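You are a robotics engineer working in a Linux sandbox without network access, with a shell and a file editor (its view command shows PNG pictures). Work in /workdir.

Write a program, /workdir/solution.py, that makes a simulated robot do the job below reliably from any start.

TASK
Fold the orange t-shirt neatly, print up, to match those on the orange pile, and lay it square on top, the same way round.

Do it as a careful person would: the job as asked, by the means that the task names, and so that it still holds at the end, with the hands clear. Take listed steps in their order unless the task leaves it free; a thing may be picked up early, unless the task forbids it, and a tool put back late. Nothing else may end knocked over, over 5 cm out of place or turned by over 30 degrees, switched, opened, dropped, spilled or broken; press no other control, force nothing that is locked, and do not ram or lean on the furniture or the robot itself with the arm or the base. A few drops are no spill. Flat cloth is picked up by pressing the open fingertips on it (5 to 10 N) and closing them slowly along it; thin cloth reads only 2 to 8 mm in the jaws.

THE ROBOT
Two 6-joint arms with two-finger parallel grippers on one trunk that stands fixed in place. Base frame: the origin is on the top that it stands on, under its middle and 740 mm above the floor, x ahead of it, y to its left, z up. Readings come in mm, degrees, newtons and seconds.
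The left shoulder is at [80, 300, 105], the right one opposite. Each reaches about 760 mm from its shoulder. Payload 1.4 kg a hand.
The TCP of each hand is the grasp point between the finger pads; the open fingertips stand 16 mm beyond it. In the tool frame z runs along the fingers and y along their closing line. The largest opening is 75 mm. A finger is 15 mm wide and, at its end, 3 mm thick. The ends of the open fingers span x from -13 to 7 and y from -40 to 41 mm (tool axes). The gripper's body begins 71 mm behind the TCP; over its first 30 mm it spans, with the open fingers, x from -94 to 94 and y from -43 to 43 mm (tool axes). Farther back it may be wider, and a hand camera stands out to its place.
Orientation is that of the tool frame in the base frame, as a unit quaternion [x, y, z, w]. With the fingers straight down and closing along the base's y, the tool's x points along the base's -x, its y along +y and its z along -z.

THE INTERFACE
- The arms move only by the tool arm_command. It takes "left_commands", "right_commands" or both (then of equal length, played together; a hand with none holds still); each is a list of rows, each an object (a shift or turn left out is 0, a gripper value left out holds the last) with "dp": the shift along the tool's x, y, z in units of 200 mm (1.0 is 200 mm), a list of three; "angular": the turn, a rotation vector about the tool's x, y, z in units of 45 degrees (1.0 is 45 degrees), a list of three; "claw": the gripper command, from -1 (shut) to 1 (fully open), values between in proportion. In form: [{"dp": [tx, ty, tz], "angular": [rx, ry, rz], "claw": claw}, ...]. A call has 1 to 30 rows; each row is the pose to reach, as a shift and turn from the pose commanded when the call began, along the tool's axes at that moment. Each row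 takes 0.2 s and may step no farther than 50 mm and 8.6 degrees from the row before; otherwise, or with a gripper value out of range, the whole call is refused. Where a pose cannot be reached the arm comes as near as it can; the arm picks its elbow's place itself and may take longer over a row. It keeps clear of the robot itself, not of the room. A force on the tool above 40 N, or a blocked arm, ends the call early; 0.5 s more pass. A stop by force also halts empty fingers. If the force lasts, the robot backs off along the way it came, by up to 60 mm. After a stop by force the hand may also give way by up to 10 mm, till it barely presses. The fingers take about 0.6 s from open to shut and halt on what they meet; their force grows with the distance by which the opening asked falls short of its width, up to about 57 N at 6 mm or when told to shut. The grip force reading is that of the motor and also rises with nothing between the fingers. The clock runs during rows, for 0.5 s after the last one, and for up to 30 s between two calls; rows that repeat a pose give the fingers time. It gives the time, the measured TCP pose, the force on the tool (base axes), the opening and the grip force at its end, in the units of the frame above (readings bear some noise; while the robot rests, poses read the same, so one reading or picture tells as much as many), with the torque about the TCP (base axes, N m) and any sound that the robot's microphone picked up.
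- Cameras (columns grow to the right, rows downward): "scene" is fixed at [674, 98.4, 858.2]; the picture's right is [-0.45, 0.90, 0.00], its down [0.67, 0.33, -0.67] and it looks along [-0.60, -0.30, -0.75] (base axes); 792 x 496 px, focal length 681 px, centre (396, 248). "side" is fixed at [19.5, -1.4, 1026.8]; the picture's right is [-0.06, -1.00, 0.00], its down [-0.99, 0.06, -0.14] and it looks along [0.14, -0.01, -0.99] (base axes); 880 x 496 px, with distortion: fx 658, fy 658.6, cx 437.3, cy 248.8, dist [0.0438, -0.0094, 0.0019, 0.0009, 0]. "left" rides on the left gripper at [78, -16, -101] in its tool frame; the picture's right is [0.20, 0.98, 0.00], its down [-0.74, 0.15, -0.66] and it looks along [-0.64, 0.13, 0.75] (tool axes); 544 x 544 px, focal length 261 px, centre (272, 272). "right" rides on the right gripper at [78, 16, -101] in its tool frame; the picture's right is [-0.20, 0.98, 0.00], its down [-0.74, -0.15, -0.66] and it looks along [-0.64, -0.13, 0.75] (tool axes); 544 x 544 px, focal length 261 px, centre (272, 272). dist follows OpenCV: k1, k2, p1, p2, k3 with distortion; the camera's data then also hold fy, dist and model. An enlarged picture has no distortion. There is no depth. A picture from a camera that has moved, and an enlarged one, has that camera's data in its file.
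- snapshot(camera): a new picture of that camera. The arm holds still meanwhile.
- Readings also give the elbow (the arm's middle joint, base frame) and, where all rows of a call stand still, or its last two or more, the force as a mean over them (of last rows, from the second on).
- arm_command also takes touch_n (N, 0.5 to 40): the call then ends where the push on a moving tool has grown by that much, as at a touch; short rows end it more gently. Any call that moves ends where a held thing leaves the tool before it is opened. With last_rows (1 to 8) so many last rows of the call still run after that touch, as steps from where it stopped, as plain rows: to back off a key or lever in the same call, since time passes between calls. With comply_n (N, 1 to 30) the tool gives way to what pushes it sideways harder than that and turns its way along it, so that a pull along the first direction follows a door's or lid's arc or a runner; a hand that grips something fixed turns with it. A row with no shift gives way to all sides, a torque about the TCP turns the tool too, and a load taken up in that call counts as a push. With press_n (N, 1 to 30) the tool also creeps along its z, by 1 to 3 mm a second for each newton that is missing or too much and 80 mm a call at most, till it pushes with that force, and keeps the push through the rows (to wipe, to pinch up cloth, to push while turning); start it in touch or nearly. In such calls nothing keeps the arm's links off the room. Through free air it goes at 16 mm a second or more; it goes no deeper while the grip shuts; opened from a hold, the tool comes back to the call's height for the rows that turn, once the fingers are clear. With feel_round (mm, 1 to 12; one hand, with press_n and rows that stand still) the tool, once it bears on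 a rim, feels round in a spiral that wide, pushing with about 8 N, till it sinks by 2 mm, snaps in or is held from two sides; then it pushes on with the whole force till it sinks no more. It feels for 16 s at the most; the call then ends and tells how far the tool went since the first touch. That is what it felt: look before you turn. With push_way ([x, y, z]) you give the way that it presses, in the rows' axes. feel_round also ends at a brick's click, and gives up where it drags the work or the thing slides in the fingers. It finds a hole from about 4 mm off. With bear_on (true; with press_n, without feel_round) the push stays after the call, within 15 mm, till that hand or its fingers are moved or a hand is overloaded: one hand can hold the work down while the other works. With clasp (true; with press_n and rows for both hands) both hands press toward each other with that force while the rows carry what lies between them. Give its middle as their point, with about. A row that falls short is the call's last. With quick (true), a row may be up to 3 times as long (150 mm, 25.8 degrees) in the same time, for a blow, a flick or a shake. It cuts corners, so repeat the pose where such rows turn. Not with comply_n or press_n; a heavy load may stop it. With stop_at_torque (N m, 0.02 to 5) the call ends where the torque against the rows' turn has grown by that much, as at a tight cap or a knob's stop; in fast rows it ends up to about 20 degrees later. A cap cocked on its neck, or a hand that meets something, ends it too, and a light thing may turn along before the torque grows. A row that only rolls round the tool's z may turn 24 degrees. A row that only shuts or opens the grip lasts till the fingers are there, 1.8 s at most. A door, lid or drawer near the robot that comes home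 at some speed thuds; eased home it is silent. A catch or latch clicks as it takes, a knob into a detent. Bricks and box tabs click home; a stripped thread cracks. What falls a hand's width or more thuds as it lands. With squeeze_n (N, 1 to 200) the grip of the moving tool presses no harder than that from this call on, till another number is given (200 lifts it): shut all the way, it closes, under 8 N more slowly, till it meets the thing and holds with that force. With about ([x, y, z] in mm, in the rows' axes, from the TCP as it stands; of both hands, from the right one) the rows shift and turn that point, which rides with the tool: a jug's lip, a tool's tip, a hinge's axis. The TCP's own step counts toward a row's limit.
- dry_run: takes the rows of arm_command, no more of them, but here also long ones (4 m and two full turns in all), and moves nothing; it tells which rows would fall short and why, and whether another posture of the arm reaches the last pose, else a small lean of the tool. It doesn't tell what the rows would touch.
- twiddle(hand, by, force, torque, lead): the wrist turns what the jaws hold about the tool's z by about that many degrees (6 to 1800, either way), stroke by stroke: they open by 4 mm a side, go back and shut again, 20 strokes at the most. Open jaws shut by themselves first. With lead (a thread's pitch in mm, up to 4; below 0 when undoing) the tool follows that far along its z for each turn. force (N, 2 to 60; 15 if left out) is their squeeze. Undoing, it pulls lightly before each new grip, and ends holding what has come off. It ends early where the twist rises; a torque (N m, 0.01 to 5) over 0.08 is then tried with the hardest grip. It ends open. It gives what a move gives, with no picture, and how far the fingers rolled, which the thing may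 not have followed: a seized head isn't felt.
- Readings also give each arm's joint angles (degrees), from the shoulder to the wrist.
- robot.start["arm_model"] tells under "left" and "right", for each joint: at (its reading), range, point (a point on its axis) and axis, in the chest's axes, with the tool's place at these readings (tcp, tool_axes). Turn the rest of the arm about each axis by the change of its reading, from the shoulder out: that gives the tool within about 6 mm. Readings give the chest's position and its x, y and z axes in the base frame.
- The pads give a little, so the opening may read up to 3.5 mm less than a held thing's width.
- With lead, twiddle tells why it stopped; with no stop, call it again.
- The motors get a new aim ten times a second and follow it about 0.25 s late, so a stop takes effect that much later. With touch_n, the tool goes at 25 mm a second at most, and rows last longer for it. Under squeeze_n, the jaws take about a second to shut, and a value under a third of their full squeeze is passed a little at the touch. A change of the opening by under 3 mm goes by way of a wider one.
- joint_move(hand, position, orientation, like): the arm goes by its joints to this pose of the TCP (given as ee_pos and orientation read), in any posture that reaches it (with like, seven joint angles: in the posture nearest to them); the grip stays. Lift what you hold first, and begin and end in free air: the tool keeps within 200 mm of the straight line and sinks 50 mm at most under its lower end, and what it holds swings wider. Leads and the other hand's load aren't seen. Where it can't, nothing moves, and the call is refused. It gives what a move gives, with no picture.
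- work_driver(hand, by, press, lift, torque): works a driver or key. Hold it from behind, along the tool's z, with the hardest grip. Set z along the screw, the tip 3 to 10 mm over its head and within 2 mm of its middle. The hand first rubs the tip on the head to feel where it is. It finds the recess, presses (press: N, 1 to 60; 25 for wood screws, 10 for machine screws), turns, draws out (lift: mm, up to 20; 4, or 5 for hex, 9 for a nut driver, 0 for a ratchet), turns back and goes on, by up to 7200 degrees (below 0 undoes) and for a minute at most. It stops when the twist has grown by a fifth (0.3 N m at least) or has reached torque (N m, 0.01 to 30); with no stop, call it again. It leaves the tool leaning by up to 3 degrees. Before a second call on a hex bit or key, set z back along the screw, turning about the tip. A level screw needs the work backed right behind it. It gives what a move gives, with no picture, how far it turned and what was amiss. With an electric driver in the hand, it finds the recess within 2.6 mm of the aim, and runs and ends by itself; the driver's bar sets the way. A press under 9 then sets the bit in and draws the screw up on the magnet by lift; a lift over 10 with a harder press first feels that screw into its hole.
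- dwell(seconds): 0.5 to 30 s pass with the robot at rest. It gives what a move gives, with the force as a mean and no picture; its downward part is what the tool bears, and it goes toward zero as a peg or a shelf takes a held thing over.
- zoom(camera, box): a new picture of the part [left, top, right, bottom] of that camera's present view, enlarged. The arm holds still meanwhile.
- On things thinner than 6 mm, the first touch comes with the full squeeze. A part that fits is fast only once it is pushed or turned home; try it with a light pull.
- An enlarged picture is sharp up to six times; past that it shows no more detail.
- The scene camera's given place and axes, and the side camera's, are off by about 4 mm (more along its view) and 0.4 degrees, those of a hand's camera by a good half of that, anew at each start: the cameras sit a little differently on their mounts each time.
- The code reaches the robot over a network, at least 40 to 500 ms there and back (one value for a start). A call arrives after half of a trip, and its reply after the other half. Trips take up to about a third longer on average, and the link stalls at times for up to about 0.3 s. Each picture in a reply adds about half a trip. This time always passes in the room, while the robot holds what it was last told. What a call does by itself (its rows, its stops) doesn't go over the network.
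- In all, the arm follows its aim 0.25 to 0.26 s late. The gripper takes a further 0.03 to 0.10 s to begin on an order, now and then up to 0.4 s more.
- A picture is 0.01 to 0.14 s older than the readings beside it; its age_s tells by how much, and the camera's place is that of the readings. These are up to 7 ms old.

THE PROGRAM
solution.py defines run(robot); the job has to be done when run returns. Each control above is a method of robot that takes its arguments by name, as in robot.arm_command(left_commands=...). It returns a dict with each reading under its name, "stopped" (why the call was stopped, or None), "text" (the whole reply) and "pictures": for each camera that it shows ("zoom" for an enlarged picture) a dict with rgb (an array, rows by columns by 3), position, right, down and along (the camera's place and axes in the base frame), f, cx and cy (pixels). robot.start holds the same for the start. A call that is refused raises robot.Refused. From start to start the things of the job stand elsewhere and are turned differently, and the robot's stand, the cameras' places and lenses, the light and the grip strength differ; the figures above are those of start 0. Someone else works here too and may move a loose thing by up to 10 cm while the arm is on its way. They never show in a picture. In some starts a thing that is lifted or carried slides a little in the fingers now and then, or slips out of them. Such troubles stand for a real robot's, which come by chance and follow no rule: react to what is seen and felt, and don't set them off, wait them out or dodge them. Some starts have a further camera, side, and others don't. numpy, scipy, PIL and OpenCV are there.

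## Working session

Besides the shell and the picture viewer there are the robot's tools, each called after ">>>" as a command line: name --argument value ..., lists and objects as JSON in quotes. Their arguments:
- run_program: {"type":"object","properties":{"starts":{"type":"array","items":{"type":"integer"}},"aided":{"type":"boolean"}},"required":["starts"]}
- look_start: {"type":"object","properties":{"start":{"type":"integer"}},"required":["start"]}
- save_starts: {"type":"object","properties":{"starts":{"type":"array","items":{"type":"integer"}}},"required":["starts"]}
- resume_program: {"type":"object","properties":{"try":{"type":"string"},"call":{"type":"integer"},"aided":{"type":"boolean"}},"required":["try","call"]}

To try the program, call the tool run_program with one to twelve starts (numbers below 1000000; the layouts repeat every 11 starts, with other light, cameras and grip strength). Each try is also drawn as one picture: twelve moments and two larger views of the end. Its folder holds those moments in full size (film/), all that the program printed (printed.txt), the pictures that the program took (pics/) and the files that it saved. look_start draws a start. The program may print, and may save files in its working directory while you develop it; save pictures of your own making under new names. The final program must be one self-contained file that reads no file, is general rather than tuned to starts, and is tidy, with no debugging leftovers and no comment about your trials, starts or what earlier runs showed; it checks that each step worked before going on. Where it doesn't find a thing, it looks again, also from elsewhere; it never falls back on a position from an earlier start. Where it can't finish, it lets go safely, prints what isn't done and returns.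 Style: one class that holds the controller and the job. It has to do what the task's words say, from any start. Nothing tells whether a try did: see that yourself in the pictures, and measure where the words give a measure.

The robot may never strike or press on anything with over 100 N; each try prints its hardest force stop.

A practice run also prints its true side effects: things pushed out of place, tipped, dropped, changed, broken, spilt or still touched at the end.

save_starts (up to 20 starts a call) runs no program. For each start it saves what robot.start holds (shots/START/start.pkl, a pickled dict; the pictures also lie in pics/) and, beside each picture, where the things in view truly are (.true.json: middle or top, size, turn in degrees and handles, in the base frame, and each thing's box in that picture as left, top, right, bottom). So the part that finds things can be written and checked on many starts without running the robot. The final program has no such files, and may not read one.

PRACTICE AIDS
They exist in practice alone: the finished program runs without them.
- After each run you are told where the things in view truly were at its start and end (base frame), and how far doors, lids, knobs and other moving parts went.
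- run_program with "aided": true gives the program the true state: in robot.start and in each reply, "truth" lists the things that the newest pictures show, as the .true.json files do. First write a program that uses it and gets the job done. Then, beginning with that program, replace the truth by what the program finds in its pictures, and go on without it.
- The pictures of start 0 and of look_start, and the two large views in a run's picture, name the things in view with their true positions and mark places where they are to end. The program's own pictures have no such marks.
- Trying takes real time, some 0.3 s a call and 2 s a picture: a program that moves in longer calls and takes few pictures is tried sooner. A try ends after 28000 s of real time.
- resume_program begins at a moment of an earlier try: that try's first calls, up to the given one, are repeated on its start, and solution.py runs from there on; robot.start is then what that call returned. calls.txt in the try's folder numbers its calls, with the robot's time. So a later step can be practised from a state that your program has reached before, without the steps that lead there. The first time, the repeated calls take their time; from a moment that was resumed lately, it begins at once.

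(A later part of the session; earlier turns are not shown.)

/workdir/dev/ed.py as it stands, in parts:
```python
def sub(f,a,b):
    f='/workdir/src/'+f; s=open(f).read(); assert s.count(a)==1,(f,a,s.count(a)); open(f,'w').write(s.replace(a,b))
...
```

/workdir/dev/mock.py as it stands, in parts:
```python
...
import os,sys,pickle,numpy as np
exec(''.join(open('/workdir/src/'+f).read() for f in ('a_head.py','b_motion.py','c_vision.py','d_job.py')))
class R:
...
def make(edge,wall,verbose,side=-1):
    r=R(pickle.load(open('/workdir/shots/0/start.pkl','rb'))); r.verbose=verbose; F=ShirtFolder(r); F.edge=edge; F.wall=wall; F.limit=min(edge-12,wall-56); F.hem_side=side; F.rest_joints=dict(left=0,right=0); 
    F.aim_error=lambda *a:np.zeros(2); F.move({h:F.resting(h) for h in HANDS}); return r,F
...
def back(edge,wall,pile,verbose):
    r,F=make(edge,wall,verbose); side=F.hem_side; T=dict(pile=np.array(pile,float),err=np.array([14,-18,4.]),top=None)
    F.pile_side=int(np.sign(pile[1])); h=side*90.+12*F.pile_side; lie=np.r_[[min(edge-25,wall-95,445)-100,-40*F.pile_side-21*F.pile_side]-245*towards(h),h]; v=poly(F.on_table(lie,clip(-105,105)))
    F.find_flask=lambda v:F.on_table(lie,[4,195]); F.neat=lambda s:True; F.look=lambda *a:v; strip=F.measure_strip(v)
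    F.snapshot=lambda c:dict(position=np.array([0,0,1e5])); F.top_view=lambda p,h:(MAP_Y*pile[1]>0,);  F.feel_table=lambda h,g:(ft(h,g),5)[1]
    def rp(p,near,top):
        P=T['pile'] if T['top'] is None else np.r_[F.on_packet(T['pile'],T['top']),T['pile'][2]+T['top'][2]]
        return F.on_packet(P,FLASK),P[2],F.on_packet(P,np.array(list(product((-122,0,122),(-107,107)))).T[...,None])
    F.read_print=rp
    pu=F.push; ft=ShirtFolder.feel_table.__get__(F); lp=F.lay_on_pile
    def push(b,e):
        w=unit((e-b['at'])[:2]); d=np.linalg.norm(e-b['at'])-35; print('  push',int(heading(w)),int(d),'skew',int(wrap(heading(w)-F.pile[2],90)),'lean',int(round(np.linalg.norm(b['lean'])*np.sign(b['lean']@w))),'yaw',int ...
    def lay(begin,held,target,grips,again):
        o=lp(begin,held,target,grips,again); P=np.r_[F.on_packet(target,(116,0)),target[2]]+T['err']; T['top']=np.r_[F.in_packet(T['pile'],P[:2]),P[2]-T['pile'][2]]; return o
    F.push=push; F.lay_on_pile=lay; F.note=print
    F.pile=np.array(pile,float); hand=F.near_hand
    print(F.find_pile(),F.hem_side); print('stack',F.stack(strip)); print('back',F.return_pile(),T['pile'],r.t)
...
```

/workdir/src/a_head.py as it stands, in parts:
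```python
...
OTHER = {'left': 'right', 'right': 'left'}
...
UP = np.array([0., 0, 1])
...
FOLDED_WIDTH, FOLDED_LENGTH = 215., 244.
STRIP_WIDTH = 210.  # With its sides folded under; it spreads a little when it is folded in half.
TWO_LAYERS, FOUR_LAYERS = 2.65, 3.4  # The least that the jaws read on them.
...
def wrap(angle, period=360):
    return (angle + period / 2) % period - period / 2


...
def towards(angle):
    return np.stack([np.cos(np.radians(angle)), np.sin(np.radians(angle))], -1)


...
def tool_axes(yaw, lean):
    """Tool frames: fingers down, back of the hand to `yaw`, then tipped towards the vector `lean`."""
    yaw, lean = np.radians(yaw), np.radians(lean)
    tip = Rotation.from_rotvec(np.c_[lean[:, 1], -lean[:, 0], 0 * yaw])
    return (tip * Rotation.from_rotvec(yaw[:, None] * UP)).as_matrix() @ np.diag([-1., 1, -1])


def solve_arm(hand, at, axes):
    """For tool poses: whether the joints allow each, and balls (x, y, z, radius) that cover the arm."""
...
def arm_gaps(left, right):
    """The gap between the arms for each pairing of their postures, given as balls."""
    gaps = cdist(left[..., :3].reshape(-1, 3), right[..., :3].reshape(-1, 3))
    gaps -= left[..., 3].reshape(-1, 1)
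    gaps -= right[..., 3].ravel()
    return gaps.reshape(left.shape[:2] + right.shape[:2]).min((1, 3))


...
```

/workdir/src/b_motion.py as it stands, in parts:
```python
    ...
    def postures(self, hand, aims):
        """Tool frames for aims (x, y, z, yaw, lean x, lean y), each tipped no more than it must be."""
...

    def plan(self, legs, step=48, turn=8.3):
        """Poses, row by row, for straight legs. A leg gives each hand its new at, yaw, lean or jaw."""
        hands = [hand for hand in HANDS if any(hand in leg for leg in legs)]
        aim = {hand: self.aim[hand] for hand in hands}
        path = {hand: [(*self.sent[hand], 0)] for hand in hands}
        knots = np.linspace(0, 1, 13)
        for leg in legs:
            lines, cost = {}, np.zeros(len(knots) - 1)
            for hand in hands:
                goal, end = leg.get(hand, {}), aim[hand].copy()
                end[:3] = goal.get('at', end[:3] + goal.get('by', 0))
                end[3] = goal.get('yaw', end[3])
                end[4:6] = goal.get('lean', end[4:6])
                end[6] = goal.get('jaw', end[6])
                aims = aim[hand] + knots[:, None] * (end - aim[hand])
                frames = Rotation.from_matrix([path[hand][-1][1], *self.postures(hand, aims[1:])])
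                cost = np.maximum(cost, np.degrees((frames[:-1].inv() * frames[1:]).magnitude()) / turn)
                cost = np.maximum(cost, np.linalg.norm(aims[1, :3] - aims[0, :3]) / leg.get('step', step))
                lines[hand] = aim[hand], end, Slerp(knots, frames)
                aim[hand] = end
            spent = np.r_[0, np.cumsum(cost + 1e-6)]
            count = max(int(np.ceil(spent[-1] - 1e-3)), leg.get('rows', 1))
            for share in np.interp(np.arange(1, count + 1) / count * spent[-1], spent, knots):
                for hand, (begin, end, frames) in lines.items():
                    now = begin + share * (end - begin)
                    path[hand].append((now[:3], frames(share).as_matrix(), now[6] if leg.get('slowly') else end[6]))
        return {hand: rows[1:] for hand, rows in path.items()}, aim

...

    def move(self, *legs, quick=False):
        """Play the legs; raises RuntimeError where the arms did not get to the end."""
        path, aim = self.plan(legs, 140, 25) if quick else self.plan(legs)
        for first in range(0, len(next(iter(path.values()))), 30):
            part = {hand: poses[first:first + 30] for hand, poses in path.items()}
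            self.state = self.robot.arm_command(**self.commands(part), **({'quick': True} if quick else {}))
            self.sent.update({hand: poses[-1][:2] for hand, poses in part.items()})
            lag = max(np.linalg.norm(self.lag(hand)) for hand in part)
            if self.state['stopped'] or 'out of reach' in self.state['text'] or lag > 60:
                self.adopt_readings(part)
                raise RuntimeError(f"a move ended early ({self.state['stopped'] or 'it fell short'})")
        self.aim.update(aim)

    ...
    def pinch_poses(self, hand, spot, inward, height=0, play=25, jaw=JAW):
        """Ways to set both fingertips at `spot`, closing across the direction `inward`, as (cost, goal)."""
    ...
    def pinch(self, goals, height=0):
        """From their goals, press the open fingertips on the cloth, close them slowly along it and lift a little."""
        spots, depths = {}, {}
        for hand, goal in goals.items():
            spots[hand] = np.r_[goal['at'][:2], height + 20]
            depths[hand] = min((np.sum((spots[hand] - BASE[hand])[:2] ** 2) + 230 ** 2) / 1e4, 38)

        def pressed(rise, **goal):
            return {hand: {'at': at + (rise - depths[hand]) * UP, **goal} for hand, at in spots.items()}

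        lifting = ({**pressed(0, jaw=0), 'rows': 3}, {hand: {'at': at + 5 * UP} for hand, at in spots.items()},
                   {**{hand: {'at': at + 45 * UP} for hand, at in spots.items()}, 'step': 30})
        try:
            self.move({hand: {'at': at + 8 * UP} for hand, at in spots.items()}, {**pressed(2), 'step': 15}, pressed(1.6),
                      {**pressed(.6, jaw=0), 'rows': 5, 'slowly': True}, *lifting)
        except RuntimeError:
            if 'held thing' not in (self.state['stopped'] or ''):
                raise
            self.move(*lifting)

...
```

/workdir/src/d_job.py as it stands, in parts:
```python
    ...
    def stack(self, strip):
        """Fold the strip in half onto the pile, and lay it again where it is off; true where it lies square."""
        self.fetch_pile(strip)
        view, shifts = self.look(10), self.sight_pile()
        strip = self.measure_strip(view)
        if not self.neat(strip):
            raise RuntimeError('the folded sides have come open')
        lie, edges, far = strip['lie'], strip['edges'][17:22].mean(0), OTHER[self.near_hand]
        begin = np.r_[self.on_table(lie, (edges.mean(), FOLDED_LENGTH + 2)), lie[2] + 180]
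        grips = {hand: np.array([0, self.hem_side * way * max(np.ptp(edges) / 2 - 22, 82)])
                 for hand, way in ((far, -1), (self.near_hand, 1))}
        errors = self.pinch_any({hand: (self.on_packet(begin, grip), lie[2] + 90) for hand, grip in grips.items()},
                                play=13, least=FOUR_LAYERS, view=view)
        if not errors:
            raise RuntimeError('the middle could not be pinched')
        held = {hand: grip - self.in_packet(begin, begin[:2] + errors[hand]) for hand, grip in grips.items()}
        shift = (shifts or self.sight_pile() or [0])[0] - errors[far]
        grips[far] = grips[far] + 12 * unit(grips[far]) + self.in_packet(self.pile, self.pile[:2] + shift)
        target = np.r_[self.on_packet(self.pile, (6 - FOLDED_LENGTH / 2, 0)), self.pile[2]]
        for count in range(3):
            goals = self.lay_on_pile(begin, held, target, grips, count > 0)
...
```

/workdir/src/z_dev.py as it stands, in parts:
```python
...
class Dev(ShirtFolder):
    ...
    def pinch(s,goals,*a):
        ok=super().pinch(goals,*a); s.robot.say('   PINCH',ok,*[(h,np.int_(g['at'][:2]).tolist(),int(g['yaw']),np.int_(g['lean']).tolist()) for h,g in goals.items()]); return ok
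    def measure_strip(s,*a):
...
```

View /workdir/v/m.jpg

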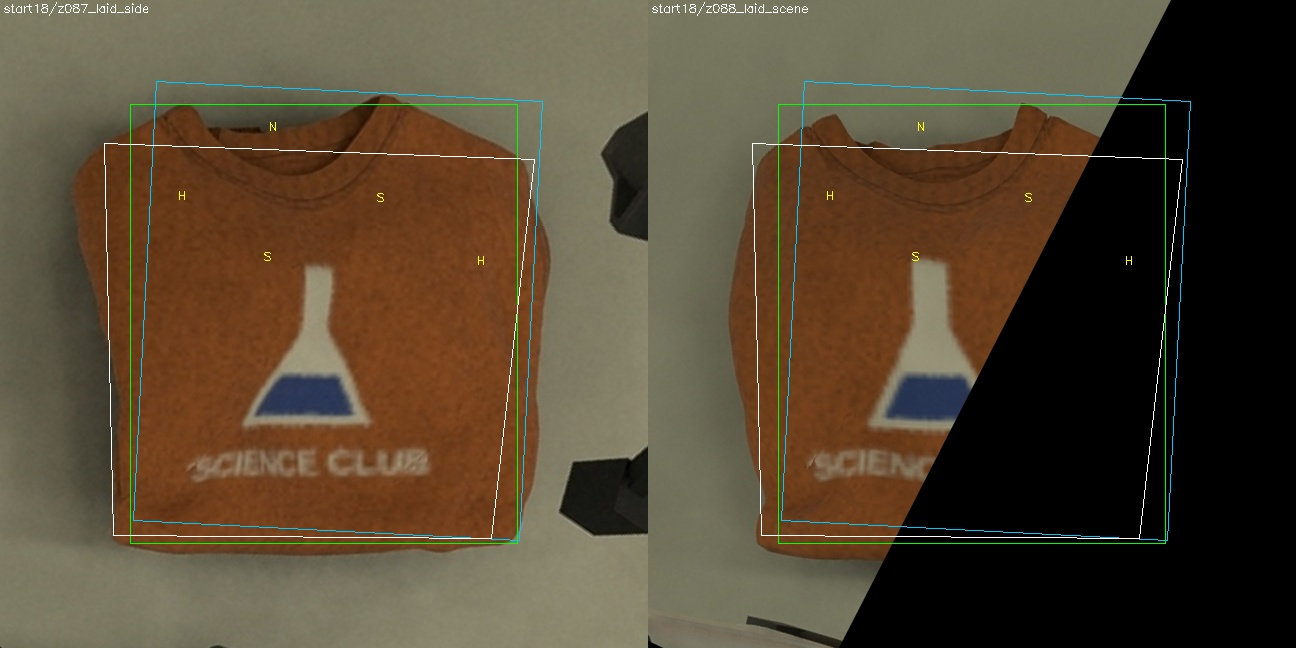

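```bash
cd /workdir && for r in 018 019 020; do echo == $r; grep -v "^#" runs/${r}_start18/log.txt | grep "strip \[\|PINCH\|T {\|NOTE\|aim\|T \[" | sed "s/'name': 'orange t-shirt', //" | cut -c1-400; done; ls runs/020_start18/*.pkl runs/019_start18/z*pkl; grep "T {" runs/021_start18/log.txt | cut -c190-420
```

```text
== 018
   T [[211, -193, 6], [415, -240, 16], [547, 106, 1], [318, 154, 8]] [293, 232, 2] 0.7 28.0
   PINCH None ('left', [413, 191], -95, [0, 0]) ('right', [371, -210], 84, [0, 0])
   T [[205, -151, 2], [416, -208, 2], [457, 143, 1], [328, 170, 1]] [402, 264, 2] 0.6 28.0
   strip [410.6, 272.9, -103.2] 475.0 off 3.2 w 239.9 [[-108, -113, -114, -115, -118, -120, -122, -123, -127, -126, -114], [109, 114, 117, 116, 119, 119, 120, 121, 123, 125, 134]]
   PINCH None ('left', [503, 218], -107, [4, 14]) ('right', [403, -189], 76, [0, 0])
   T [[424, -227, 2], [212, -218, 17], [311, 139, 7], [529, 119, 1]] [285, 231, 3] 0.8 29.0
   PINCH None ('left', [386, 204], -90, [0, 0]) ('right', [377, -209], 89, [0, 0])
   T [[235, -233, 5], [454, -215, 6], [522, 140, 1], [330, 131, 12]] [259, 227, 2] 0.7 28.0
   PINCH None ('left', [371, 216], -84, [0, 0]) ('right', [406, -198], 95, [0, 0])
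   T [[225, -156, 2], [422, -195, 6], [413, 145, 1], [309, 136, 1]] [400, 268, 2] 0.6 32.0
   strip [408.4, 275.3, -101.9] 468.0 off 19.9 w 240.4 [[-111, -113, -114, -116, -120, -122, -123, -125, -126, -125], [110, 111, 116, 120, 118, 114, 120, 127, 123, 128]]
== 019
   T [[211, -193, 6], [415, -240, 16], [547, 106, 1], [318, 154, 8]] [293, 232, 2] 0.7 28.0
   PINCH None ('left', [411, 192], -95, [0, 0]) ('right', [367, -210], 84, [0, 0])
   T [[229, -151, 2], [413, -200, 2], [436, 158, 1], [342, 163, 1]] [402, 265, 2] 0.6 30.0
   strip [413.7, 273.6, -104.1] 473.2 off -1.1 w 230.1 [[-108, -111, -110, -112, -114, -115, -118, -118, -117, -118], [108, 111, 112, 113, 112, 111, 115, 117, 119, 120]]
   T [[229, -151, 2], [413, -200, 2], [436, 158, 1], [342, 163, 1]] [402, 265, 2] 0.6 30.0
   strip [413.7, 273.6, -104.1] 473.6 off -1.1 w 230.0 [[-107, -111, -110, -112, -114, -115, -118, -118, -117, -118], [108, 110, 112, 113, 112, 111, 115, 117, 119, 120]]
   PINCH None ('left', [245, 58], -14, [33, -8]) ('right', [443, 8], -10, [19, -3])
   T {'centre': [361.0, -335.0, 102.0], 'corners': [[321.0, -467.0, 153.0], [428.0, -476.0, 8.0], [421.0, -188.0, 27.0], [325.0, -221.0, 115.0]], 'top_z': 230.0, 'own_corners': [[387.0, -222.0, 35.0], [346.0, -409.0, 43.0], [391.0, -444.0, 19.0], [346.0, -296.0, 47.0]], 'lies_open': 0.21, 'neck': [425.0, -270.0, 5.0]}
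   T {'centre': [304.0, -340.0, 50.0], 'corners': [[197.0, -235.0, 36.0], [208.0, -467.0, 54.0], [419.0, -477.0, 4.0], [404.0, -197.0, 39.0]], 'top_z': 76.0, 'own_corners': [[373.0, -226.0, 39.0], [345.0, -410.0, 43.0], [383.0, -443.0, 18.0], [331.0, -298.0, 44.0]], 'lies_open': 0.36, 'neck': [422.0, -279.0, 22.0]}
   NOTE laid [57.6, 24.8, 7.2] [57.8, 23.7] 71.1 21.5
   T {'centre': [306.0, -339.0, 49.0], 'corners': [[185.0, -239.0, 43.0], [206.0, -463.0, 47.0], [420.0, -477.0, 2.0], [406.0, -199.0, 35.0]], 'top_z': 75.0, 'own_corners': [[373.0, -226.0, 39.0], [345.0, -410.0, 43.0], [383.0, -443.0, 18.0], [331.0, -298.0, 44.0]], 'lies_open': 0.37, 'neck': [423.0, -280.0, 19.0]}
== 020
   T [[211, -193, 6], [415, -240, 16], [547, 106, 1], [318, 154, 8]] [293, 232, 2] 0.7 28.0
   aim left [-1.7, 2.2]
   aim right [-5.4, -2.9]
   PINCH None ('left', [403, 194], -95, [0, 0]) ('right', [369, -205], 84, [0, 0])
   PINCH None ('right', [369, -205], 84, [0, 0])
   T [[230, -153, 1], [420, -212, 2], [441, 144, 1], [344, 165, 1]] [405, 261, 2] 0.6 26.0
   strip [415.3, 271.3, -103.1] 476.3 flask [0.7, 163.5] w 225.9 [[-103, -106, -107, -108, -109, -106, -112, -119, -123, -125, -95], [106, 107, 110, 110, 108, 109, 111, 113, 117, 122, 129]]
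   T [[230, -153, 1], [420, -212, 2], [441, 144, 1], [344, 165, 1]] [405, 261, 2] 0.6 26.0
   strip [415.4, 271.1, -103.1] 476.2 flask [0.6, 163.1] w 226.1 [[-104, -106, -107, -108, -109, -106, -113, -120, -123, -125, -95], [105, 107, 109, 110, 110, 109, 111, 113, 117, 122, 129]]
   aim left [-6.1, 2.4]
   aim right [-16.5, 4.9]
   PINCH None ('left', [274, 58], -7, [34, -4]) ('right', [456, 16], -7, [24, -3])
   PINCH None ('right', [456, 16], -7, [24, -3])
   T {'centre': [356.0, -337.0, 197.0], 'corners': [[331.0, -225.0, 195.0], [318.0, -447.0, 135.0], [404.0, -446.0, 102.0], [401.0, -218.0, 91.0]], 'top_z': 319.0, 'own_corners': [[333.0, -241.0, 65.0], [357.0, -408.0, 133.0], [326.0, -385.0, 128.0], [345.0, -326.0, 121.0]], 'lies_open': 0.12, 'neck': [384.0, -315.0, 78.0]}
   T {'centre': [333.0, -337.0, 130.0], 'corners': [[290.0, -236.0, 102.0], [285.0, -437.0, 61.0], [399.0, -439.0, 40.0], [384.0, -217.0, 32.0]], 'top_z': 247.0, 'own_corners': [[332.0, -249.0, 44.0], [334.0, -407.0, 58.0], [318.0, -374.0, 58.0], [337.0, -318.0, 54.0]], 'lies_open': 0.16, 'neck': [403.0, -311.0, 31.0]}
   T {'centre': [251.0, -339.0, 56.0], 'corners': [[157.0, -240.0, 47.0], [186.0, -466.0, 74.0], [383.0, -432.0, 53.0], [346.0, -210.0, 36.0]], 'top_z': 90.0, 'own_corners': [[309.0, -242.0, 52.0], [306.0, -402.0, 51.0], [301.0, -365.0, 46.0], [312.0, -306.0, 50.0]], 'lies_open': 0.3, 'neck': [368.0, -296.0, 43.0]}
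   NOTE laid [26.9, 25.8, 5.8] [-4.9, 23.2] 35.0 9.8
   T {'centre': [252.0, -338.0, 54.0], 'corners': [[149.0, -240.0, 38.0], [169.0, -462.0, 53.0], [383.0, -432.0, 53.0], [352.0, -211.0, 31.0]], 'top_z': 81.0, 'own_corners': [[313.0, -240.0, 48.0], [307.0, -402.0, 51.0], [301.0, -365.0, 46.0], [313.0, -305.0, 48.0]], 'lies_open': 0.32, 'neck': [369.0, -296.0, 43.0]}
runs/019_start18/z027_strip_side.pkl
runs/019_start18/z028_strip_scene.pkl
runs/019_start18/z061_lay4_side.pkl
runs/019_start18/z062_lay4_scene.pkl
runs/019_start18/z065_lay1_side.pkl
runs/019_start18/z066_lay1_scene.pkl
runs/019_start18/z077_laid_side.pkl
runs/019_start18/z078_laid_scene.pkl
runs/019_start18/z113_end_side.pkl
runs/019_start18/z114_end_scene.pkl
runs/020_start18/a017.pkl
runs/020_start18/a018.pkl
runs/020_start18/a075.pkl
runs/020_start18/a076.pkl
runs/020_start18/h011.pkl
runs/020_start18/h036.pkl
runs/020_start18/h038.pkl
runs/020_start18/h047.pkl
runs/020_start18/h049.pkl
runs/020_start18/h051.pkl
runs/020_start18/h065.pkl
runs/020_start18/h067.pkl
runs/020_start18/h071.pkl
runs/020_start18/h072.pkl
runs/020_start18/h100.pkl
runs/020_start18/h102.pkl
runs/020_start18/v014_make_strip.pkl
runs/020_start18/v034_fold_strip.pkl
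runs/020_start18/v070_stack.pkl
runs/020_start18/z031_strip_side.pkl
runs/020_start18/z032_strip_scene.pkl
runs/020_start18/z082_hang_side.pkl
runs/020_start18/z083_hang_scene.pkl
runs/020_start18/z087_lay4_side.pkl
runs/020_start18/z088_lay4_scene.pkl
runs/020_start18/z094_lay1_side.pkl
runs/020_start18/z095_lay1_scene.pkl
runs/020_start18/z104_laid_side.pkl
runs/020_start18/z105_laid_scene.pkl
runs/020_start18/z116_end_side.pkl
runs/020_start18/z117_end_scene.pkl
, 'own_corners': [[394.0, -244.0, 114.0], [346.0, -421.0, 97.0], [388.0, -360.0, 124.0], [368.0, -308.0, 132.0]], 'lies_open': 0.11, 'neck': [409.0, -284.0, 101.0]}
wn_corners': [[376.0, -251.0, 43.0], [340.0, -423.0, 45.0], [385.0, -358.0, 50.0], [338.0, -297.0, 45.0]], 'lies_open': 0.16, 'neck': [418.0, -290.0, 33.0]}
_corners': [[359.0, -253.0, 46.0], [340.0, -422.0, 45.0], [369.0, -363.0, 53.0], [331.0, -302.0, 44.0]], 'lies_open': 0.31, 'neck': [401.0, -299.0, 43.0]}
_corners': [[360.0, -252.0, 45.0], [341.0, -421.0, 45.0], [370.0, -362.0, 51.0], [331.0, -303.0, 44.0]], 'lies_open': 0.32, 'neck': [403.0, -298.0, 43.0]}
```

```bash
cd /workdir && S=1.2 C=4 python3 dev/top.py runs/020_start18/z104_laid_side.pkl runs/020_start18/z105_laid_scene.pkl runs/020_start18/z082_hang_side.pkl runs/020_start18/z087_lay4_side.pkl runs/021_start18/z087_laid_side.pkl runs/021_start18/z088_laid_scene.pkl runs/021_start18/z065_hang_side.pkl runs/021_start18/z070_lay4_side.pkl; ls runs/021_start18/film | head -20
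```

```text
00_175s.png
01_176s.png
02_179s.png
03_189s.png
04_200s.png
05_221s.png
06_222s.png
07_248s.png
08_259s.png
09_290s.png
10_307s.png
11_325s.png
```

View /workdir/v/m.jpg

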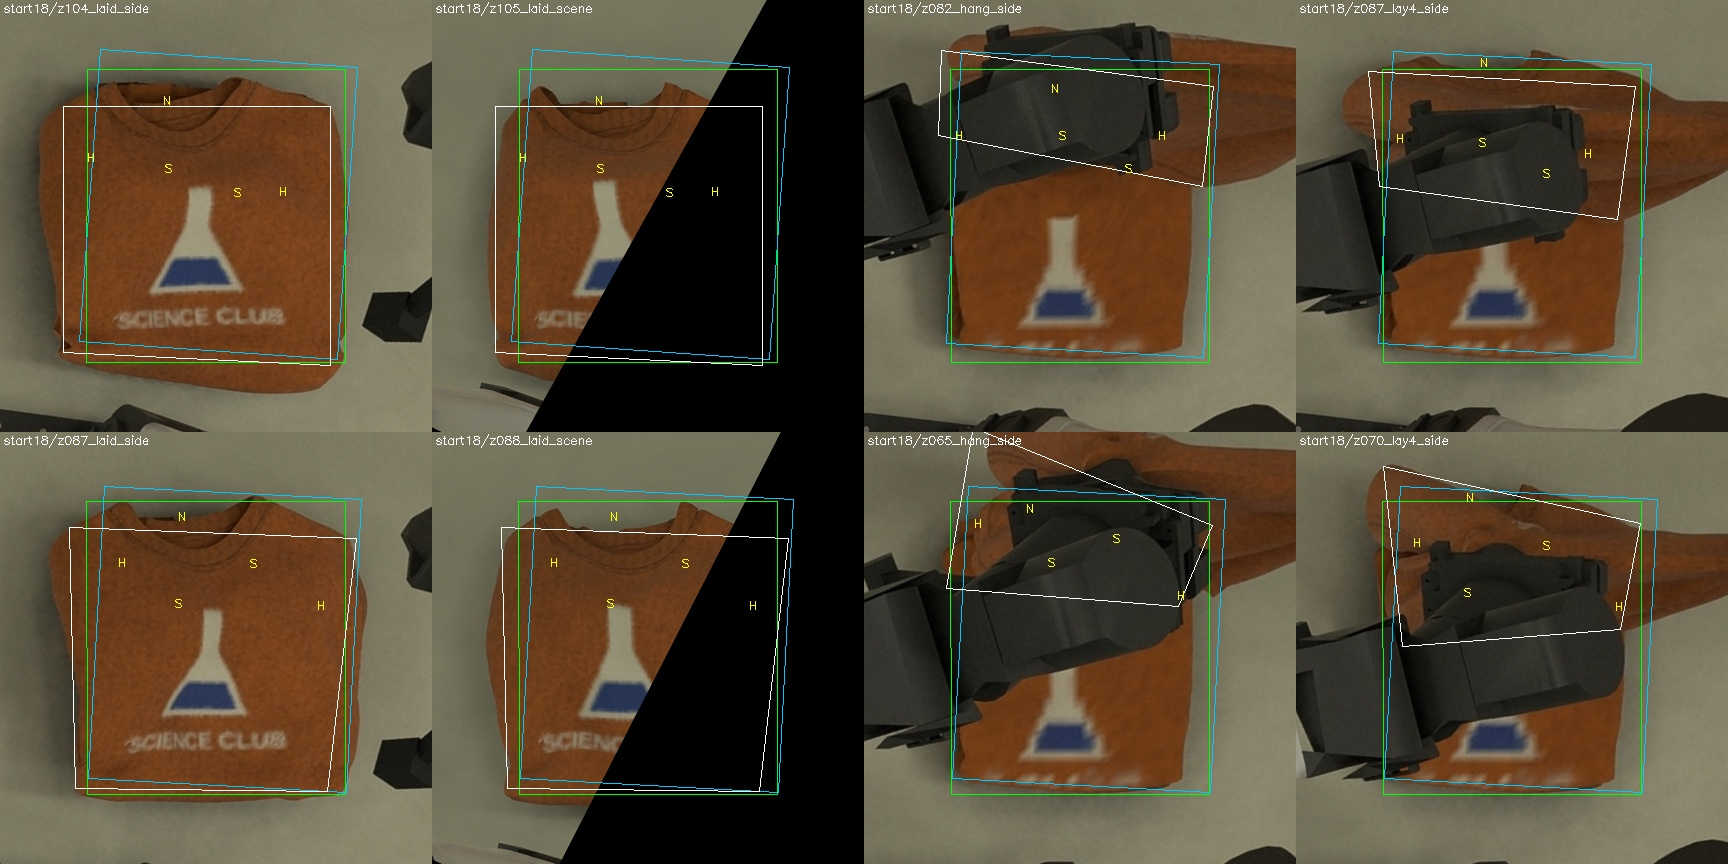

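```bash
cd /workdir && cat > /tmp/t.py <<'E'
import sys; sys.argv=['x','']
exec(open('/workdir/dev/mock.py').read().split("if __name__")[0])
np.set_printoptions(precision=0,suppress=True,legacy='1.25')
for edge,wall,ps in ((600,600,-1),(450,np.inf,1)):
  r,F=make(edge,wall,False); F.pile_side=ps
  for xm in (350,325):
   for turn in (12,22):
    for span in (164,135,120,105):
      h=-90+turn*ps; mid=np.array([xm,-30.*ps]); w=towards(h+90)
      out=[]
      for play in (8,13,17,21):
        far='left' if ps<0 else 'right'
        grips={far:(mid-w*span/2,h+90),OTHER[far]:(mid+w*span/2,h+90)}
        ways={hand:F.pinch_poses(hand,*g,0,play=play) for hand,g in grips.items()}
        def balls(hand,drop):
            at,yaw,lean=(np.array([g[k] for _,g in ways[hand]]) for k in('at','yaw','lean')); return solve_arm(hand,at-drop*UP,tool_axes(yaw,lean))[1]
        G=np.min([arm_gaps(balls('left',d),balls('right',d)) for d in(-15,65)],0); i,j=np.unravel_index(G.argmax(),G.shape)
        a,b=ways['left'][i][1],ways['right'][j][1]
        out.append('%3.0f(sk %3.0f %3.0f ln %3.0f %3.0f)'%(G.max(),wrap(a['yaw']-h-90),wrap(b['yaw']-h-90),a['lean']@towards(a['yaw']),b['lean']@towards(b['yaw'])))
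      print(ps,xm,turn,span,*out)
E
python3 /tmp/t.py
```

```text
-1 350 12 164  29(sk -19 -19 ln  35  25)  44(sk -31  31 ln  35  30)  58(sk -41  41 ln  35  25) 106(sk  -0 -50 ln  35 -20)
-1 350 12 135  12(sk   0 -19 ln  35  20)  24(sk -31  31 ln  35  30)  36(sk -34  41 ln  35  25)  89(sk   8 -50 ln  35 -25)
-1 350 12 120   6(sk -10 -19 ln  35  20)  16(sk -31  31 ln  35  25)  25(sk -20  41 ln  35  25)  75(sk   8 -50 ln  35 -25)
-1 350 12 105  -2(sk -13 -19 ln  35  15)   9(sk -31  31 ln  35  25)  58(sk  14 -41 ln  35 -25)  62(sk  17 -50 ln  35 -25)
-1 350 22 164  42(sk -16 170 ln  35   0)  45(sk -31  31 ln  35  35) 113(sk   7 -41 ln  35 -25) 114(sk   8 -42 ln  35 -25)
-1 350 22 135  17(sk -16 170 ln  35   0)  29(sk -31  31 ln  35  30)  86(sk  14 -41 ln  35 -25)  86(sk -130 -42 ln -25 -25)
-1 350 22 120   8(sk  10 -19 ln  35  20)  67(sk  16 -31 ln  35 -25)  73(sk  14 -41 ln  35 -25)  72(sk  17 -42 ln  35 -25)
-1 350 22 105   1(sk  10 -13 ln  35  20)  54(sk  16 -31 ln  35 -25)  58(sk  14 -41 ln  35 -25)  59(sk  17 -42 ln  35 -25)
-1 325 12 164  36(sk  13 -19 ln  35  15)  54(sk -149  31 ln -25  10) 110(sk   7 -41 ln  35 -25) 114(sk   0 -50 ln  35 -25)
-1 325 12 135  20(sk -16 164 ln  35   5)  37(sk -149 -31 ln -25  15)  86(sk  14 -41 ln  35 -25)  89(sk   8 -50 ln  35 -25)
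-1 325 12 120  10(sk -13 164 ln  35   5)  36(sk  26 -31 ln  35  -5)  73(sk  14 -41 ln  35 -25)  75(sk  17 -50 ln  35 -25)
-1 325 12 105   1(sk -16 164 ln  35   5)  31(sk  31 -31 ln  35 -10)  58(sk  14 -41 ln  35 -25)  62(sk  17 -50 ln  35 -25)
-1 325 22 164  52(sk -10 170 ln  35   5) 109(sk  10 -31 ln  35 -25) 113(sk   7 -41 ln  35 -25) 114(sk   8 -42 ln  35 -25)
-1 325 22 135  36(sk  19 -19 ln  35  -5)  82(sk  10 -31 ln  35 -25)  86(sk  14 -41 ln  35 -25)  86(sk -130 -42 ln -25 -25)
-1 325 22 120  32(sk  19 -19 ln  35 -10)  67(sk  16 -31 ln  35 -25)  73(sk  14 -41 ln  35 -25)  72(sk  17 -42 ln  35 -25)
-1 325 22 105  28(sk  19 -19 ln  35 -15)  54(sk  16 -31 ln  35 -25)  58(sk  14 -41 ln  35 -25)  59(sk  17 -42 ln  35 -25)
1 350 12 164  29(sk  19  19 ln  25  35)  44(sk -31  31 ln  30  35)  58(sk -41  41 ln  25  35) 114(sk  50   0 ln -25  35)
1 350 12 135  12(sk  19   0 ln  20  35)  24(sk -31  31 ln  30  35)  36(sk -41  34 ln  25  35)  89(sk  50  -8 ln -25  35)
1 350 12 120   6(sk  19  10 ln  20  35)  16(sk -31  31 ln  25  35)  25(sk -41  20 ln  25  35)  75(sk  50  -8 ln -25  35)
1 350 12 105  -2(sk  19  13 ln  15  35)   9(sk -31  31 ln  25  35)  58(sk  41 -14 ln -25  35)  62(sk  50 -17 ln -25  35)
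1 350 22 164  42(sk -170  16 ln   0  35)  45(sk -31  31 ln  35  35) 113(sk  41  -7 ln -25  35) 114(sk  42  -8 ln -25  35)
1 350 22 135  17(sk -170  16 ln   0  35)  29(sk -31  31 ln  30  35)  86(sk  41 -14 ln -25  35)  86(sk  42 130 ln -25 -25)
1 350 22 120   8(sk  19 -10 ln  20  35)  67(sk  31 -16 ln -25  35)  73(sk  41 -14 ln -25  35)  72(sk  42 -17 ln -25  35)
1 350 22 105   1(sk  13 -10 ln  20  35)  54(sk  31 -16 ln -25  35)  58(sk  41 -14 ln -25  35)  59(sk  42 -17 ln -25  35)
1 325 12 164  36(sk  19 -13 ln  15  35)  54(sk -31 149 ln  10 -25) 110(sk  41  -7 ln -25  35) 114(sk  50   0 ln -25  35)
1 325 12 135  20(sk -164  16 ln   5  35)  37(sk  31 149 ln  15 -25)  86(sk  41 -14 ln -25  35)  89(sk  50  -8 ln -25  35)
1 325 12 120  10(sk -164  13 ln   5  35)  36(sk  31 -26 ln  -5  35)  73(sk  41 -14 ln -25  35)  75(sk  50 -17 ln -25  35)
1 325 12 105   1(sk -164  16 ln   5  35)  31(sk  31 -31 ln -10  35)  58(sk  41 -14 ln -25  35)  62(sk  50 -17 ln -25  35)
1 325 22 164  52(sk -170  10 ln   5  35) 109(sk  31 -10 ln -25  35) 113(sk  41  -7 ln -25  35) 114(sk  42  -8 ln -25  35)
1 325 22 135  36(sk  19 -19 ln  -5  35)  82(sk  31 -10 ln -25  35)  86(sk  41 -14 ln -25  35)  86(sk  42 130 ln -25 -25)
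1 325 22 120  32(sk  19 -19 ln -10  35)  67(sk  31 -16 ln -25  35)  73(sk  41 -14 ln -25  35)  72(sk  42 -17 ln -25  35)
1 325 22 105  28(sk  19 -19 ln -15  35)  54(sk  31 -16 ln -25  35)  58(sk  41 -14 ln -25  35)  59(sk  42 -17 ln -25  35)
```

```bash
cd /workdir && cp -r src src_v6 && cat > /tmp/e14.py <<'E'
import sys; sys.path.insert(0,'/workdir/dev')
from ed import *
sub('a_head.py',"STRIP_WIDTH = 210.  # With its sides folded under; it spreads a little when it is folded in half.",
"""STRIP_WIDTH = 194.  # With its sides folded under; it spreads a little when it is folded in half.
INSET = 38.  # Of the grips on the strip. Held nearer to its edges, the hanging sleeves pull the side folds open.""")
sub('d_job.py',"max(np.ptp(edges) / 2 - 22, 82)","max(np.ptp(edges) / 2 - INSET, 55)")
sub('d_job.py',"play=13, least=FOUR_LAYERS","play=17, least=FOUR_LAYERS")
sub('z_dev.py',"*[(h,np.int_(g['at'][:2]).tolist(),int(g['yaw']),np.int_(g['lean']).tolist()) for h,g in goals.items()]","*[(h,np.int_(g['at'][:2]).tolist(),int(g.get('yaw',0)),np.int_(g.get('lean',0)).tolist()) for h,g in goals.items()]")
E
python3 /tmp/e14.py; sed -i 's/v=poly(F.on_table(lie,clip(-105,105)))/v=poly(F.on_table(lie,clip(-97,97)))/' dev/mock.py; python3 dev/mock.py b 7 2>&1 | cut -c1-190 | grep -v "^  push\|^laid\|^ \[\|swing\|feel_table\|  push" | head -120
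```

```text
== 0 (450, inf, (205, 520, 180))
True -1
  travel 14 gap 41@11 low 63 bad [1, 0] ([389, -50, 69], 24) ([260, -82, 69], 30) 
Trouble: the right hand cannot reach [402. 254.  25.  90.  12.  52.  45.]
   JOINT MOVE
   JOINT MOVE
  attempt 2 gap 504@2 low 63 bad [2, 0] ([306, 393, 362], 43) ([320, -345, 360], 43) 
  attempt 3 gap 504@0 low 63 bad [4, 0] ([306, 393, 362], 43) ([320, -345, 360], 43) 
  attempt 2 gap 502@2 low 63 bad [3, 2] ([306, 393, 362], 43) ([273, -337, 377], 43) 
   JOINT MOVE
   JOINT MOVE
  attempt 3 gap 475@3 low 63 bad [1, 0] ([346, 248, 360], 44) ([320, -345, 360], 43) 
  attempt 3 gap 475@0 low 63 bad [4, 0] ([346, 248, 360], 44) ([320, -345, 360], 43) 
  attempt 3 gap 470@3 low 63 bad [4, 0] ([346, 248, 360], 44) ([418, -360, 360], 46) 
   JOINT MOVE
   JOINT MOVE
ERR ^^^^^^^^^^^^^^^^^^^^^^^
  File "/workdir/dev/mock.py", line 76, in back
    print(F.find_pile(),F.hem_side); print('stack',F.stack(strip)); print('back',F.return_pile(),T['pile'],r.t)
                                                   ~~~~~~~^^^^^^^
  File "<string>", line 1243, in stack
  File "<string>", line 1292, in attempt
  File "<string>", line 304, in recover
RuntimeError: an arm is stuck

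== 1 (550, 550, (106, -549, 30))
True -1
  travel 11 gap 24@10 low 63 bad [0, 0] ([276, 69, 69], 34) ([395, 37, 69], 24) ('motor', [262, 45, 311], 'fore', [313, -34, 342])
  pinch 16 gap 22@6 low 22 bad [0, 0] ([276, 69, 64], 34) ([395, 37, 64], 24) ('motor', [262, 45, 207], 'fore', [348, 1, 230])
  lay_on_pile 30 gap 24@0 low 63 bad [0, 0] ([346, -274, 316], 83) ([416, -396, 323], 43) ('rail', [278, 37, 173], 'cam', [286, -3, 122])
Trouble: the left hand cannot reach [ 209. -379.   51.  -74.   -8.  -69.   45.]
   JOINT MOVE
   JOINT MOVE
  attempt 2 gap 513@1 low 63 bad [2, 0] ([280, 345, 390], 43) ([334, -298, 351], 43) 
   JOINT MOVE
   JOINT MOVE
  attempt 3 gap 503@2 low 63 bad [0, 3] ([320, 345, 360], 43) ([289, -440, 360], 43) 
  attempt 3 gap 509@0 low 63 bad [0, 4] ([320, 345, 360], 43) ([289, -440, 360], 43) 
  attempt 3 gap 506@1 low 63 bad [0, 4] ([419, 344, 359], 49) ([289, -440, 360], 43) 
   JOINT MOVE
   JOINT MOVE
ERR ^^^^^^^^^^^^^^^^^^^^^^^
  File "/workdir/dev/mock.py", line 76, in back
    print(F.find_pile(),F.hem_side); print('stack',F.stack(strip)); print('back',F.return_pile(),T['pile'],r.t)
                                                   ~~~~~~~^^^^^^^
  File "<string>", line 1243, in stack
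  File "<string>", line 1292, in attempt
  File "<string>", line 304, in recover
RuntimeError: an arm is stuck

== 2 (600, 600, (123, -561, 3))
True -1
  travel 11 gap 24@10 low 63 bad [0, 0] ([276, 69, 69], 34) ([395, 37, 69], 24) ('motor', [262, 45, 311], 'fore', [313, -34, 342])
  pinch 16 gap 22@5 low 22 bad [0, 0] ([276, 69, 64], 34) ([395, 37, 64], 24) ('motor', [262, 45, 207], 'fore', [348, 1, 230])
  lay_on_pile 30 gap 24@0 low 63 bad [0, 0] ([368, -235, 318], 74) ([379, -378, 323], 44) ('rail', [278, 37, 173], 'cam', [286, -3, 122])
stack True
back True [ 123. -561.    3.] 237.40000000000015
== 3 (600, 600, (192, -582, -13))
True -1
  travel 11 gap 24@10 low 63 bad [0, 0] ([276, 69, 69], 34) ([395, 37, 70], 24) ('motor', [262, 45, 311], 'fore', [313, -34, 342])
  pinch 16 gap 22@7 low 22 bad [0, 0] ([276, 69, 64], 34) ([395, 37, 65], 24) ('motor', [262, 45, 207], 'fore', [348, 1, 230])
  lay_on_pile 30 gap 24@0 low 63 bad [0, 0] ([394, -239, 318], 75) ([371, -381, 323], 44) ('rail', [278, 37, 173], 'cam', [286, -3, 122])
stack True
back True [ 192. -582.  -13.] 208.00000000000014
== 4 (497, inf, (271, 509, 182))
True -1
  travel 11 gap 24@10 low 63 bad [0, 0] ([399, -52, 69], 24) ([280, -84, 69], 35) ('cam', [290, -11, 167], 'rail', [282, -52, 218])
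  pinch 16 gap 22@7 low 22 bad [0, 0] ([399, -52, 64], 24) ([280, -84, 64], 35) ('fore', [352, -16, 228], 'motor', [268, -63, 208])
  lay_on_pile 30 gap 24@0 low 63 bad [0, 0] ([228, 366, 322], 51) ([232, 225, 320], 65) ('cam', [290, -11, 122], 'rail', [282, -52, 173])
stack True
back True [271. 509. 182.] 151.20000000000002
== 5 (600, 600, (187, -554, 31))
True -1
  travel 11 gap 24@10 low 63 bad [0, 0] ([276, 69, 69], 34) ([395, 37, 69], 24) ('motor', [262, 45, 311], 'fore', [313, -34, 342])
  pinch 16 gap 22@7 low 22 bad [0, 0] ([276, 69, 64], 34) ([395, 37, 64], 24) ('motor', [262, 45, 207], 'fore', [348, 1, 230])
  lay_on_pile 30 gap 24@0 low 63 bad [0, 0] ([342, -266, 317], 78) ([413, -388, 323], 44) ('rail', [278, 37, 173], 'cam', [286, -3, 122])
  travel 20 gap 50@20 low 63 bad [1, 0] ([197, -379, 124], 72) ([258, -502, 131], 21) 
Trouble: the left hand cannot reach [ 206. -374.   47.  -73.  -13.  -67.   45.]
   JOINT MOVE
   JOINT MOVE
  attempt 2 gap 513@1 low 63 bad [2, 0] ([280, 343, 390], 43) ([333, -296, 356], 43) 
   JOINT MOVE
   JOINT MOVE
  attempt 3 gap 504@2 low 63 bad [0, 3] ([320, 345, 360], 43) ([292, -441, 360], 44) 
  attempt 3 gap 505@0 low 63 bad [0, 4] ([320, 345, 360], 43) ([292, -441, 360], 44) 
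  attempt 3 gap 502@1 low 63 bad [0, 4] ([419, 349, 360], 49) ([292, -441, 360], 44) 
   JOINT MOVE
   JOINT MOVE
ERR ^^^^^^^^^^^^^^^^^^^^^^^
  File "/workdir/dev/mock.py", line 76, in back
    print(F.find_pile(),F.hem_side); print('stack',F.stack(strip)); print('back',F.return_pile(),T['pile'],r.t)
                                                   ~~~~~~~^^^^^^^
  File "<string>", line 1243, in stack
  File "<string>", line 1292, in attempt
  File "<string>", line 304, in recover
RuntimeError: an arm is stuck

== 6 (600, 600, (207, -536, 16))
True -1
  travel 11 gap 24@10 low 63 bad [0, 0] ([276, 69, 69], 34) ([395, 37, 69], 24) ('motor', [262, 45, 311], 'fore', [313, -34, 342])
  pinch 16 gap 22@4 low 22 bad [0, 0] ([276, 69, 64], 34) ([395, 37, 64], 24) ('motor', [262, 45, 207], 'fore', [348, 1, 230])
  lay_on_pile 30 gap 24@0 low 63 bad [0, 0] ([357, -243, 318], 74) ([396, -380, 323], 44) ('rail', [278, 37, 173], 'cam', [286, -3, 122])
  travel 19 gap 61@19 low 63 bad [1, 0] ([192, -313, 126], 57) ([221, -451, 130], 23) 
stack True
back True [ 207. -536.   16.] 201.2000000000001
== 7 (600, 600, (240, -520, -1))
  make 7 gap 489@0 low 63 bad [0, 0] ([320, 345, 360], 43) ([320, -345, 359], 43) 
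True -1
  travel 11 gap 24@10 low 63 bad [0, 0] ([276, 69, 69], 34) ([395, 37, 69], 24) ('motor', [262, 45, 311], 'fore', [313, -34, 342])
  pinch 16 gap 22@6 low 22 bad [0, 0] ([276, 69, 64], 34) ([395, 37, 64], 24) ('motor', [262, 45, 207], 'fore', [348, 1, 230])
  lay_on_pile 30 gap 24@0 low 63 bad [0, 0] ([373, -235, 318], 74) ([376, -379, 323], 44) ('rail', [278, 37, 173], 'cam', [286, -3, 122])
  lay_on_pile 1 gap 93@0 low 63 bad [0, 0] ([380, -254, 313], 76) ([374, -399, 319], 44) 
  lay_on_pile 1 gap 88@1 low 63 bad [0, 0] ([380, -254, 292], 72) ([375, -399, 298], 39) 
  lay_on_pile 2 gap 88@0 low 63 bad [0, 0] ([381, -254, 267], 70) ([376, -399, 272], 34) 
  lay_on_pile 2 gap 88@2 low 63 bad [0, 0] ([346, -253, 240], 64) ([342, -398, 245], 30) 
  lay_on_pile 2 gap 83@2 low 63 bad [0, 0] ([309, -253, 207], 58) ([305, -398, 211], 26) 
  lay_on_pile 3 gap 77@3 low 63 bad [0, 0] ([270, -253, 166], 52) ([266, -397, 170], 21) 
  lay_on_pile 3 gap 70@3 low 63 bad [0, 0] ([234, -253, 121], 47) ([230, -396, 124], 18) 
  lay_on_pile 3 gap 67@3 low 60 bad [0, 0] ([201, -253, 72], 48) ([195, -395, 76], 14) 
  lay_on_pile 1 gap 67@0 low 60 bad [0, 0] ([201, -253, 72], 48) ([195, -395, 76], 14) 
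```

```bash
cd /workdir && cat > /tmp/e15.py <<'E'
import sys; sys.path.insert(0,'/workdir/dev')
from ed import *
sub('b_motion.py',"""    def plan(self, legs, step=48, turn=8.3):
        \"\"\"Poses, row by row, for straight legs. A leg gives each hand its new at, yaw, lean or jaw.\"\"\"
""","""    def plan(self, legs, step=48, turn=8.3, floor=-np.inf):
        \"\"\"Poses, row by row, for straight legs. A leg gives each hand its new at, yaw, lean or jaw.

        Under `floor` a hand only presses, and keeps the posture that it has there.
        \"\"\"
""")
sub('b_motion.py',"""                frames = Rotation.from_matrix([path[hand][-1][1], *self.postures(hand, aims[1:])])
                cost = np.maximum(cost, np.degrees((frames[:-1].inv() * frames[1:]).magnitude()) / turn)
                cost = np.maximum(cost, np.linalg.norm(aims[1, :3] - aims[0, :3]) / leg.get('step', step))
""","""                cost = np.maximum(cost, np.linalg.norm(aims[1, :3] - aims[0, :3]) / leg.get('step', step))
                aims[:, 2] = np.maximum(aims[:, 2], floor)
                frames = Rotation.from_matrix([path[hand][-1][1], *self.postures(hand, aims[1:])])
                cost = np.maximum(cost, np.degrees((frames[:-1].inv() * frames[1:]).magnitude()) / turn)
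""")
sub('b_motion.py',"def move(self, *legs, quick=False):","def move(self, *legs, quick=False, floor=-np.inf):")
sub('b_motion.py',"self.plan(legs, 140, 25) if quick else self.plan(legs)","self.plan(legs, 140, 25) if quick else self.plan(legs, floor=floor)")
sub('b_motion.py',"""'slowly': True}, *lifting)""","""'slowly': True}, *lifting, floor=1.4 * height)""")
sub('b_motion.py',"""            self.move(*lifting)""","""            self.move(*lifting, floor=1.4 * height)""")
E
python3 /tmp/e15.py; python3 dev/mock.py b 2>&1 | cut -c1-190 | grep -v "^  push\|^laid\|^ \[\|swing\|feel_table\|  push\|gap 2[24]@" | head -120;  python3 dev/mock.py f | grep -i "err\|bad \[[1-9]\|, [1-9]\]" | cut -c1-200
```

```text
== 0 (450, inf, (205, 520, 180))
True -1
  travel 14 gap 41@11 low 63 bad [1, 0] ([389, -50, 69], 24) ([260, -82, 69], 30) 
stack True
back True [206.  528.5 180. ] 209.00000000000006
== 1 (550, 550, (106, -549, 30))
True -1
  pinch 17 gap 49@0 low -22 bad [0, 0] ([208, -378, 106], 69) ([267, -504, 105], 27) 
stack True
back True [ 106.3 -550.1   30. ] 206.99999999999997
== 2 (600, 600, (123, -561, 3))
True -1
stack True
back True [ 123. -561.    3.] 237.40000000000015
== 3 (600, 600, (192, -582, -13))
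True -1
stack True
back True [ 192. -582.  -13.] 208.00000000000014
== 4 (497, inf, (271, 509, 182))
True -1
stack True
back True [271. 509. 182.] 150.8
== 5 (600, 600, (187, -554, 31))
True -1
  travel 20 gap 50@20 low 63 bad [1, 0] ([197, -379, 124], 72) ([258, -502, 131], 21) 
  pinch 17 gap 50@0 low -18 bad [0, 0] ([206, -374, 105], 71) ([267, -497, 105], 21) 
stack True
back True [ 187. -554.   31.] 185.40000000000003
== 6 (600, 600, (207, -536, 16))
True -1
  travel 19 gap 61@19 low 63 bad [1, 0] ([192, -313, 126], 57) ([221, -451, 130], 23) 
stack True
back True [ 207. -536.   16.] 201.00000000000009
== 7 (600, 600, (240, -520, -1))
True -1
stack True
back True [ 240. -520.   -1.] 152.20000000000005
== 8 (600, 600, (176, -505, 17))
True -1
  travel 19 gap 58@19 low 63 bad [1, 0] ([192, -320, 126], 58) ([223, -457, 130], 23) 
stack True
back True [ 176. -505.   17.] 201.0000000000001
== 9 (600, 600, (111, -567, -20))
True -1
  travel 20 gap 58@18 low 63 bad [2, 0] ([247, -229, 128], 42) ([198, -365, 130], 30) 
stack True
back True [ 111. -567.  -20.] 250.00000000000006
== 10 (600, 600, (180, -536, 30))
True -1
  travel 20 gap 52@20 low 63 bad [1, 0] ([195, -376, 124], 71) ([253, -501, 130], 27) 
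  pinch 17 gap 52@0 low -19 bad [0, 0] ([204, -371, 106], 69) ([262, -496, 106], 27) 
stack True
back True [ 180. -536.   30.] 160.60000000000008
```

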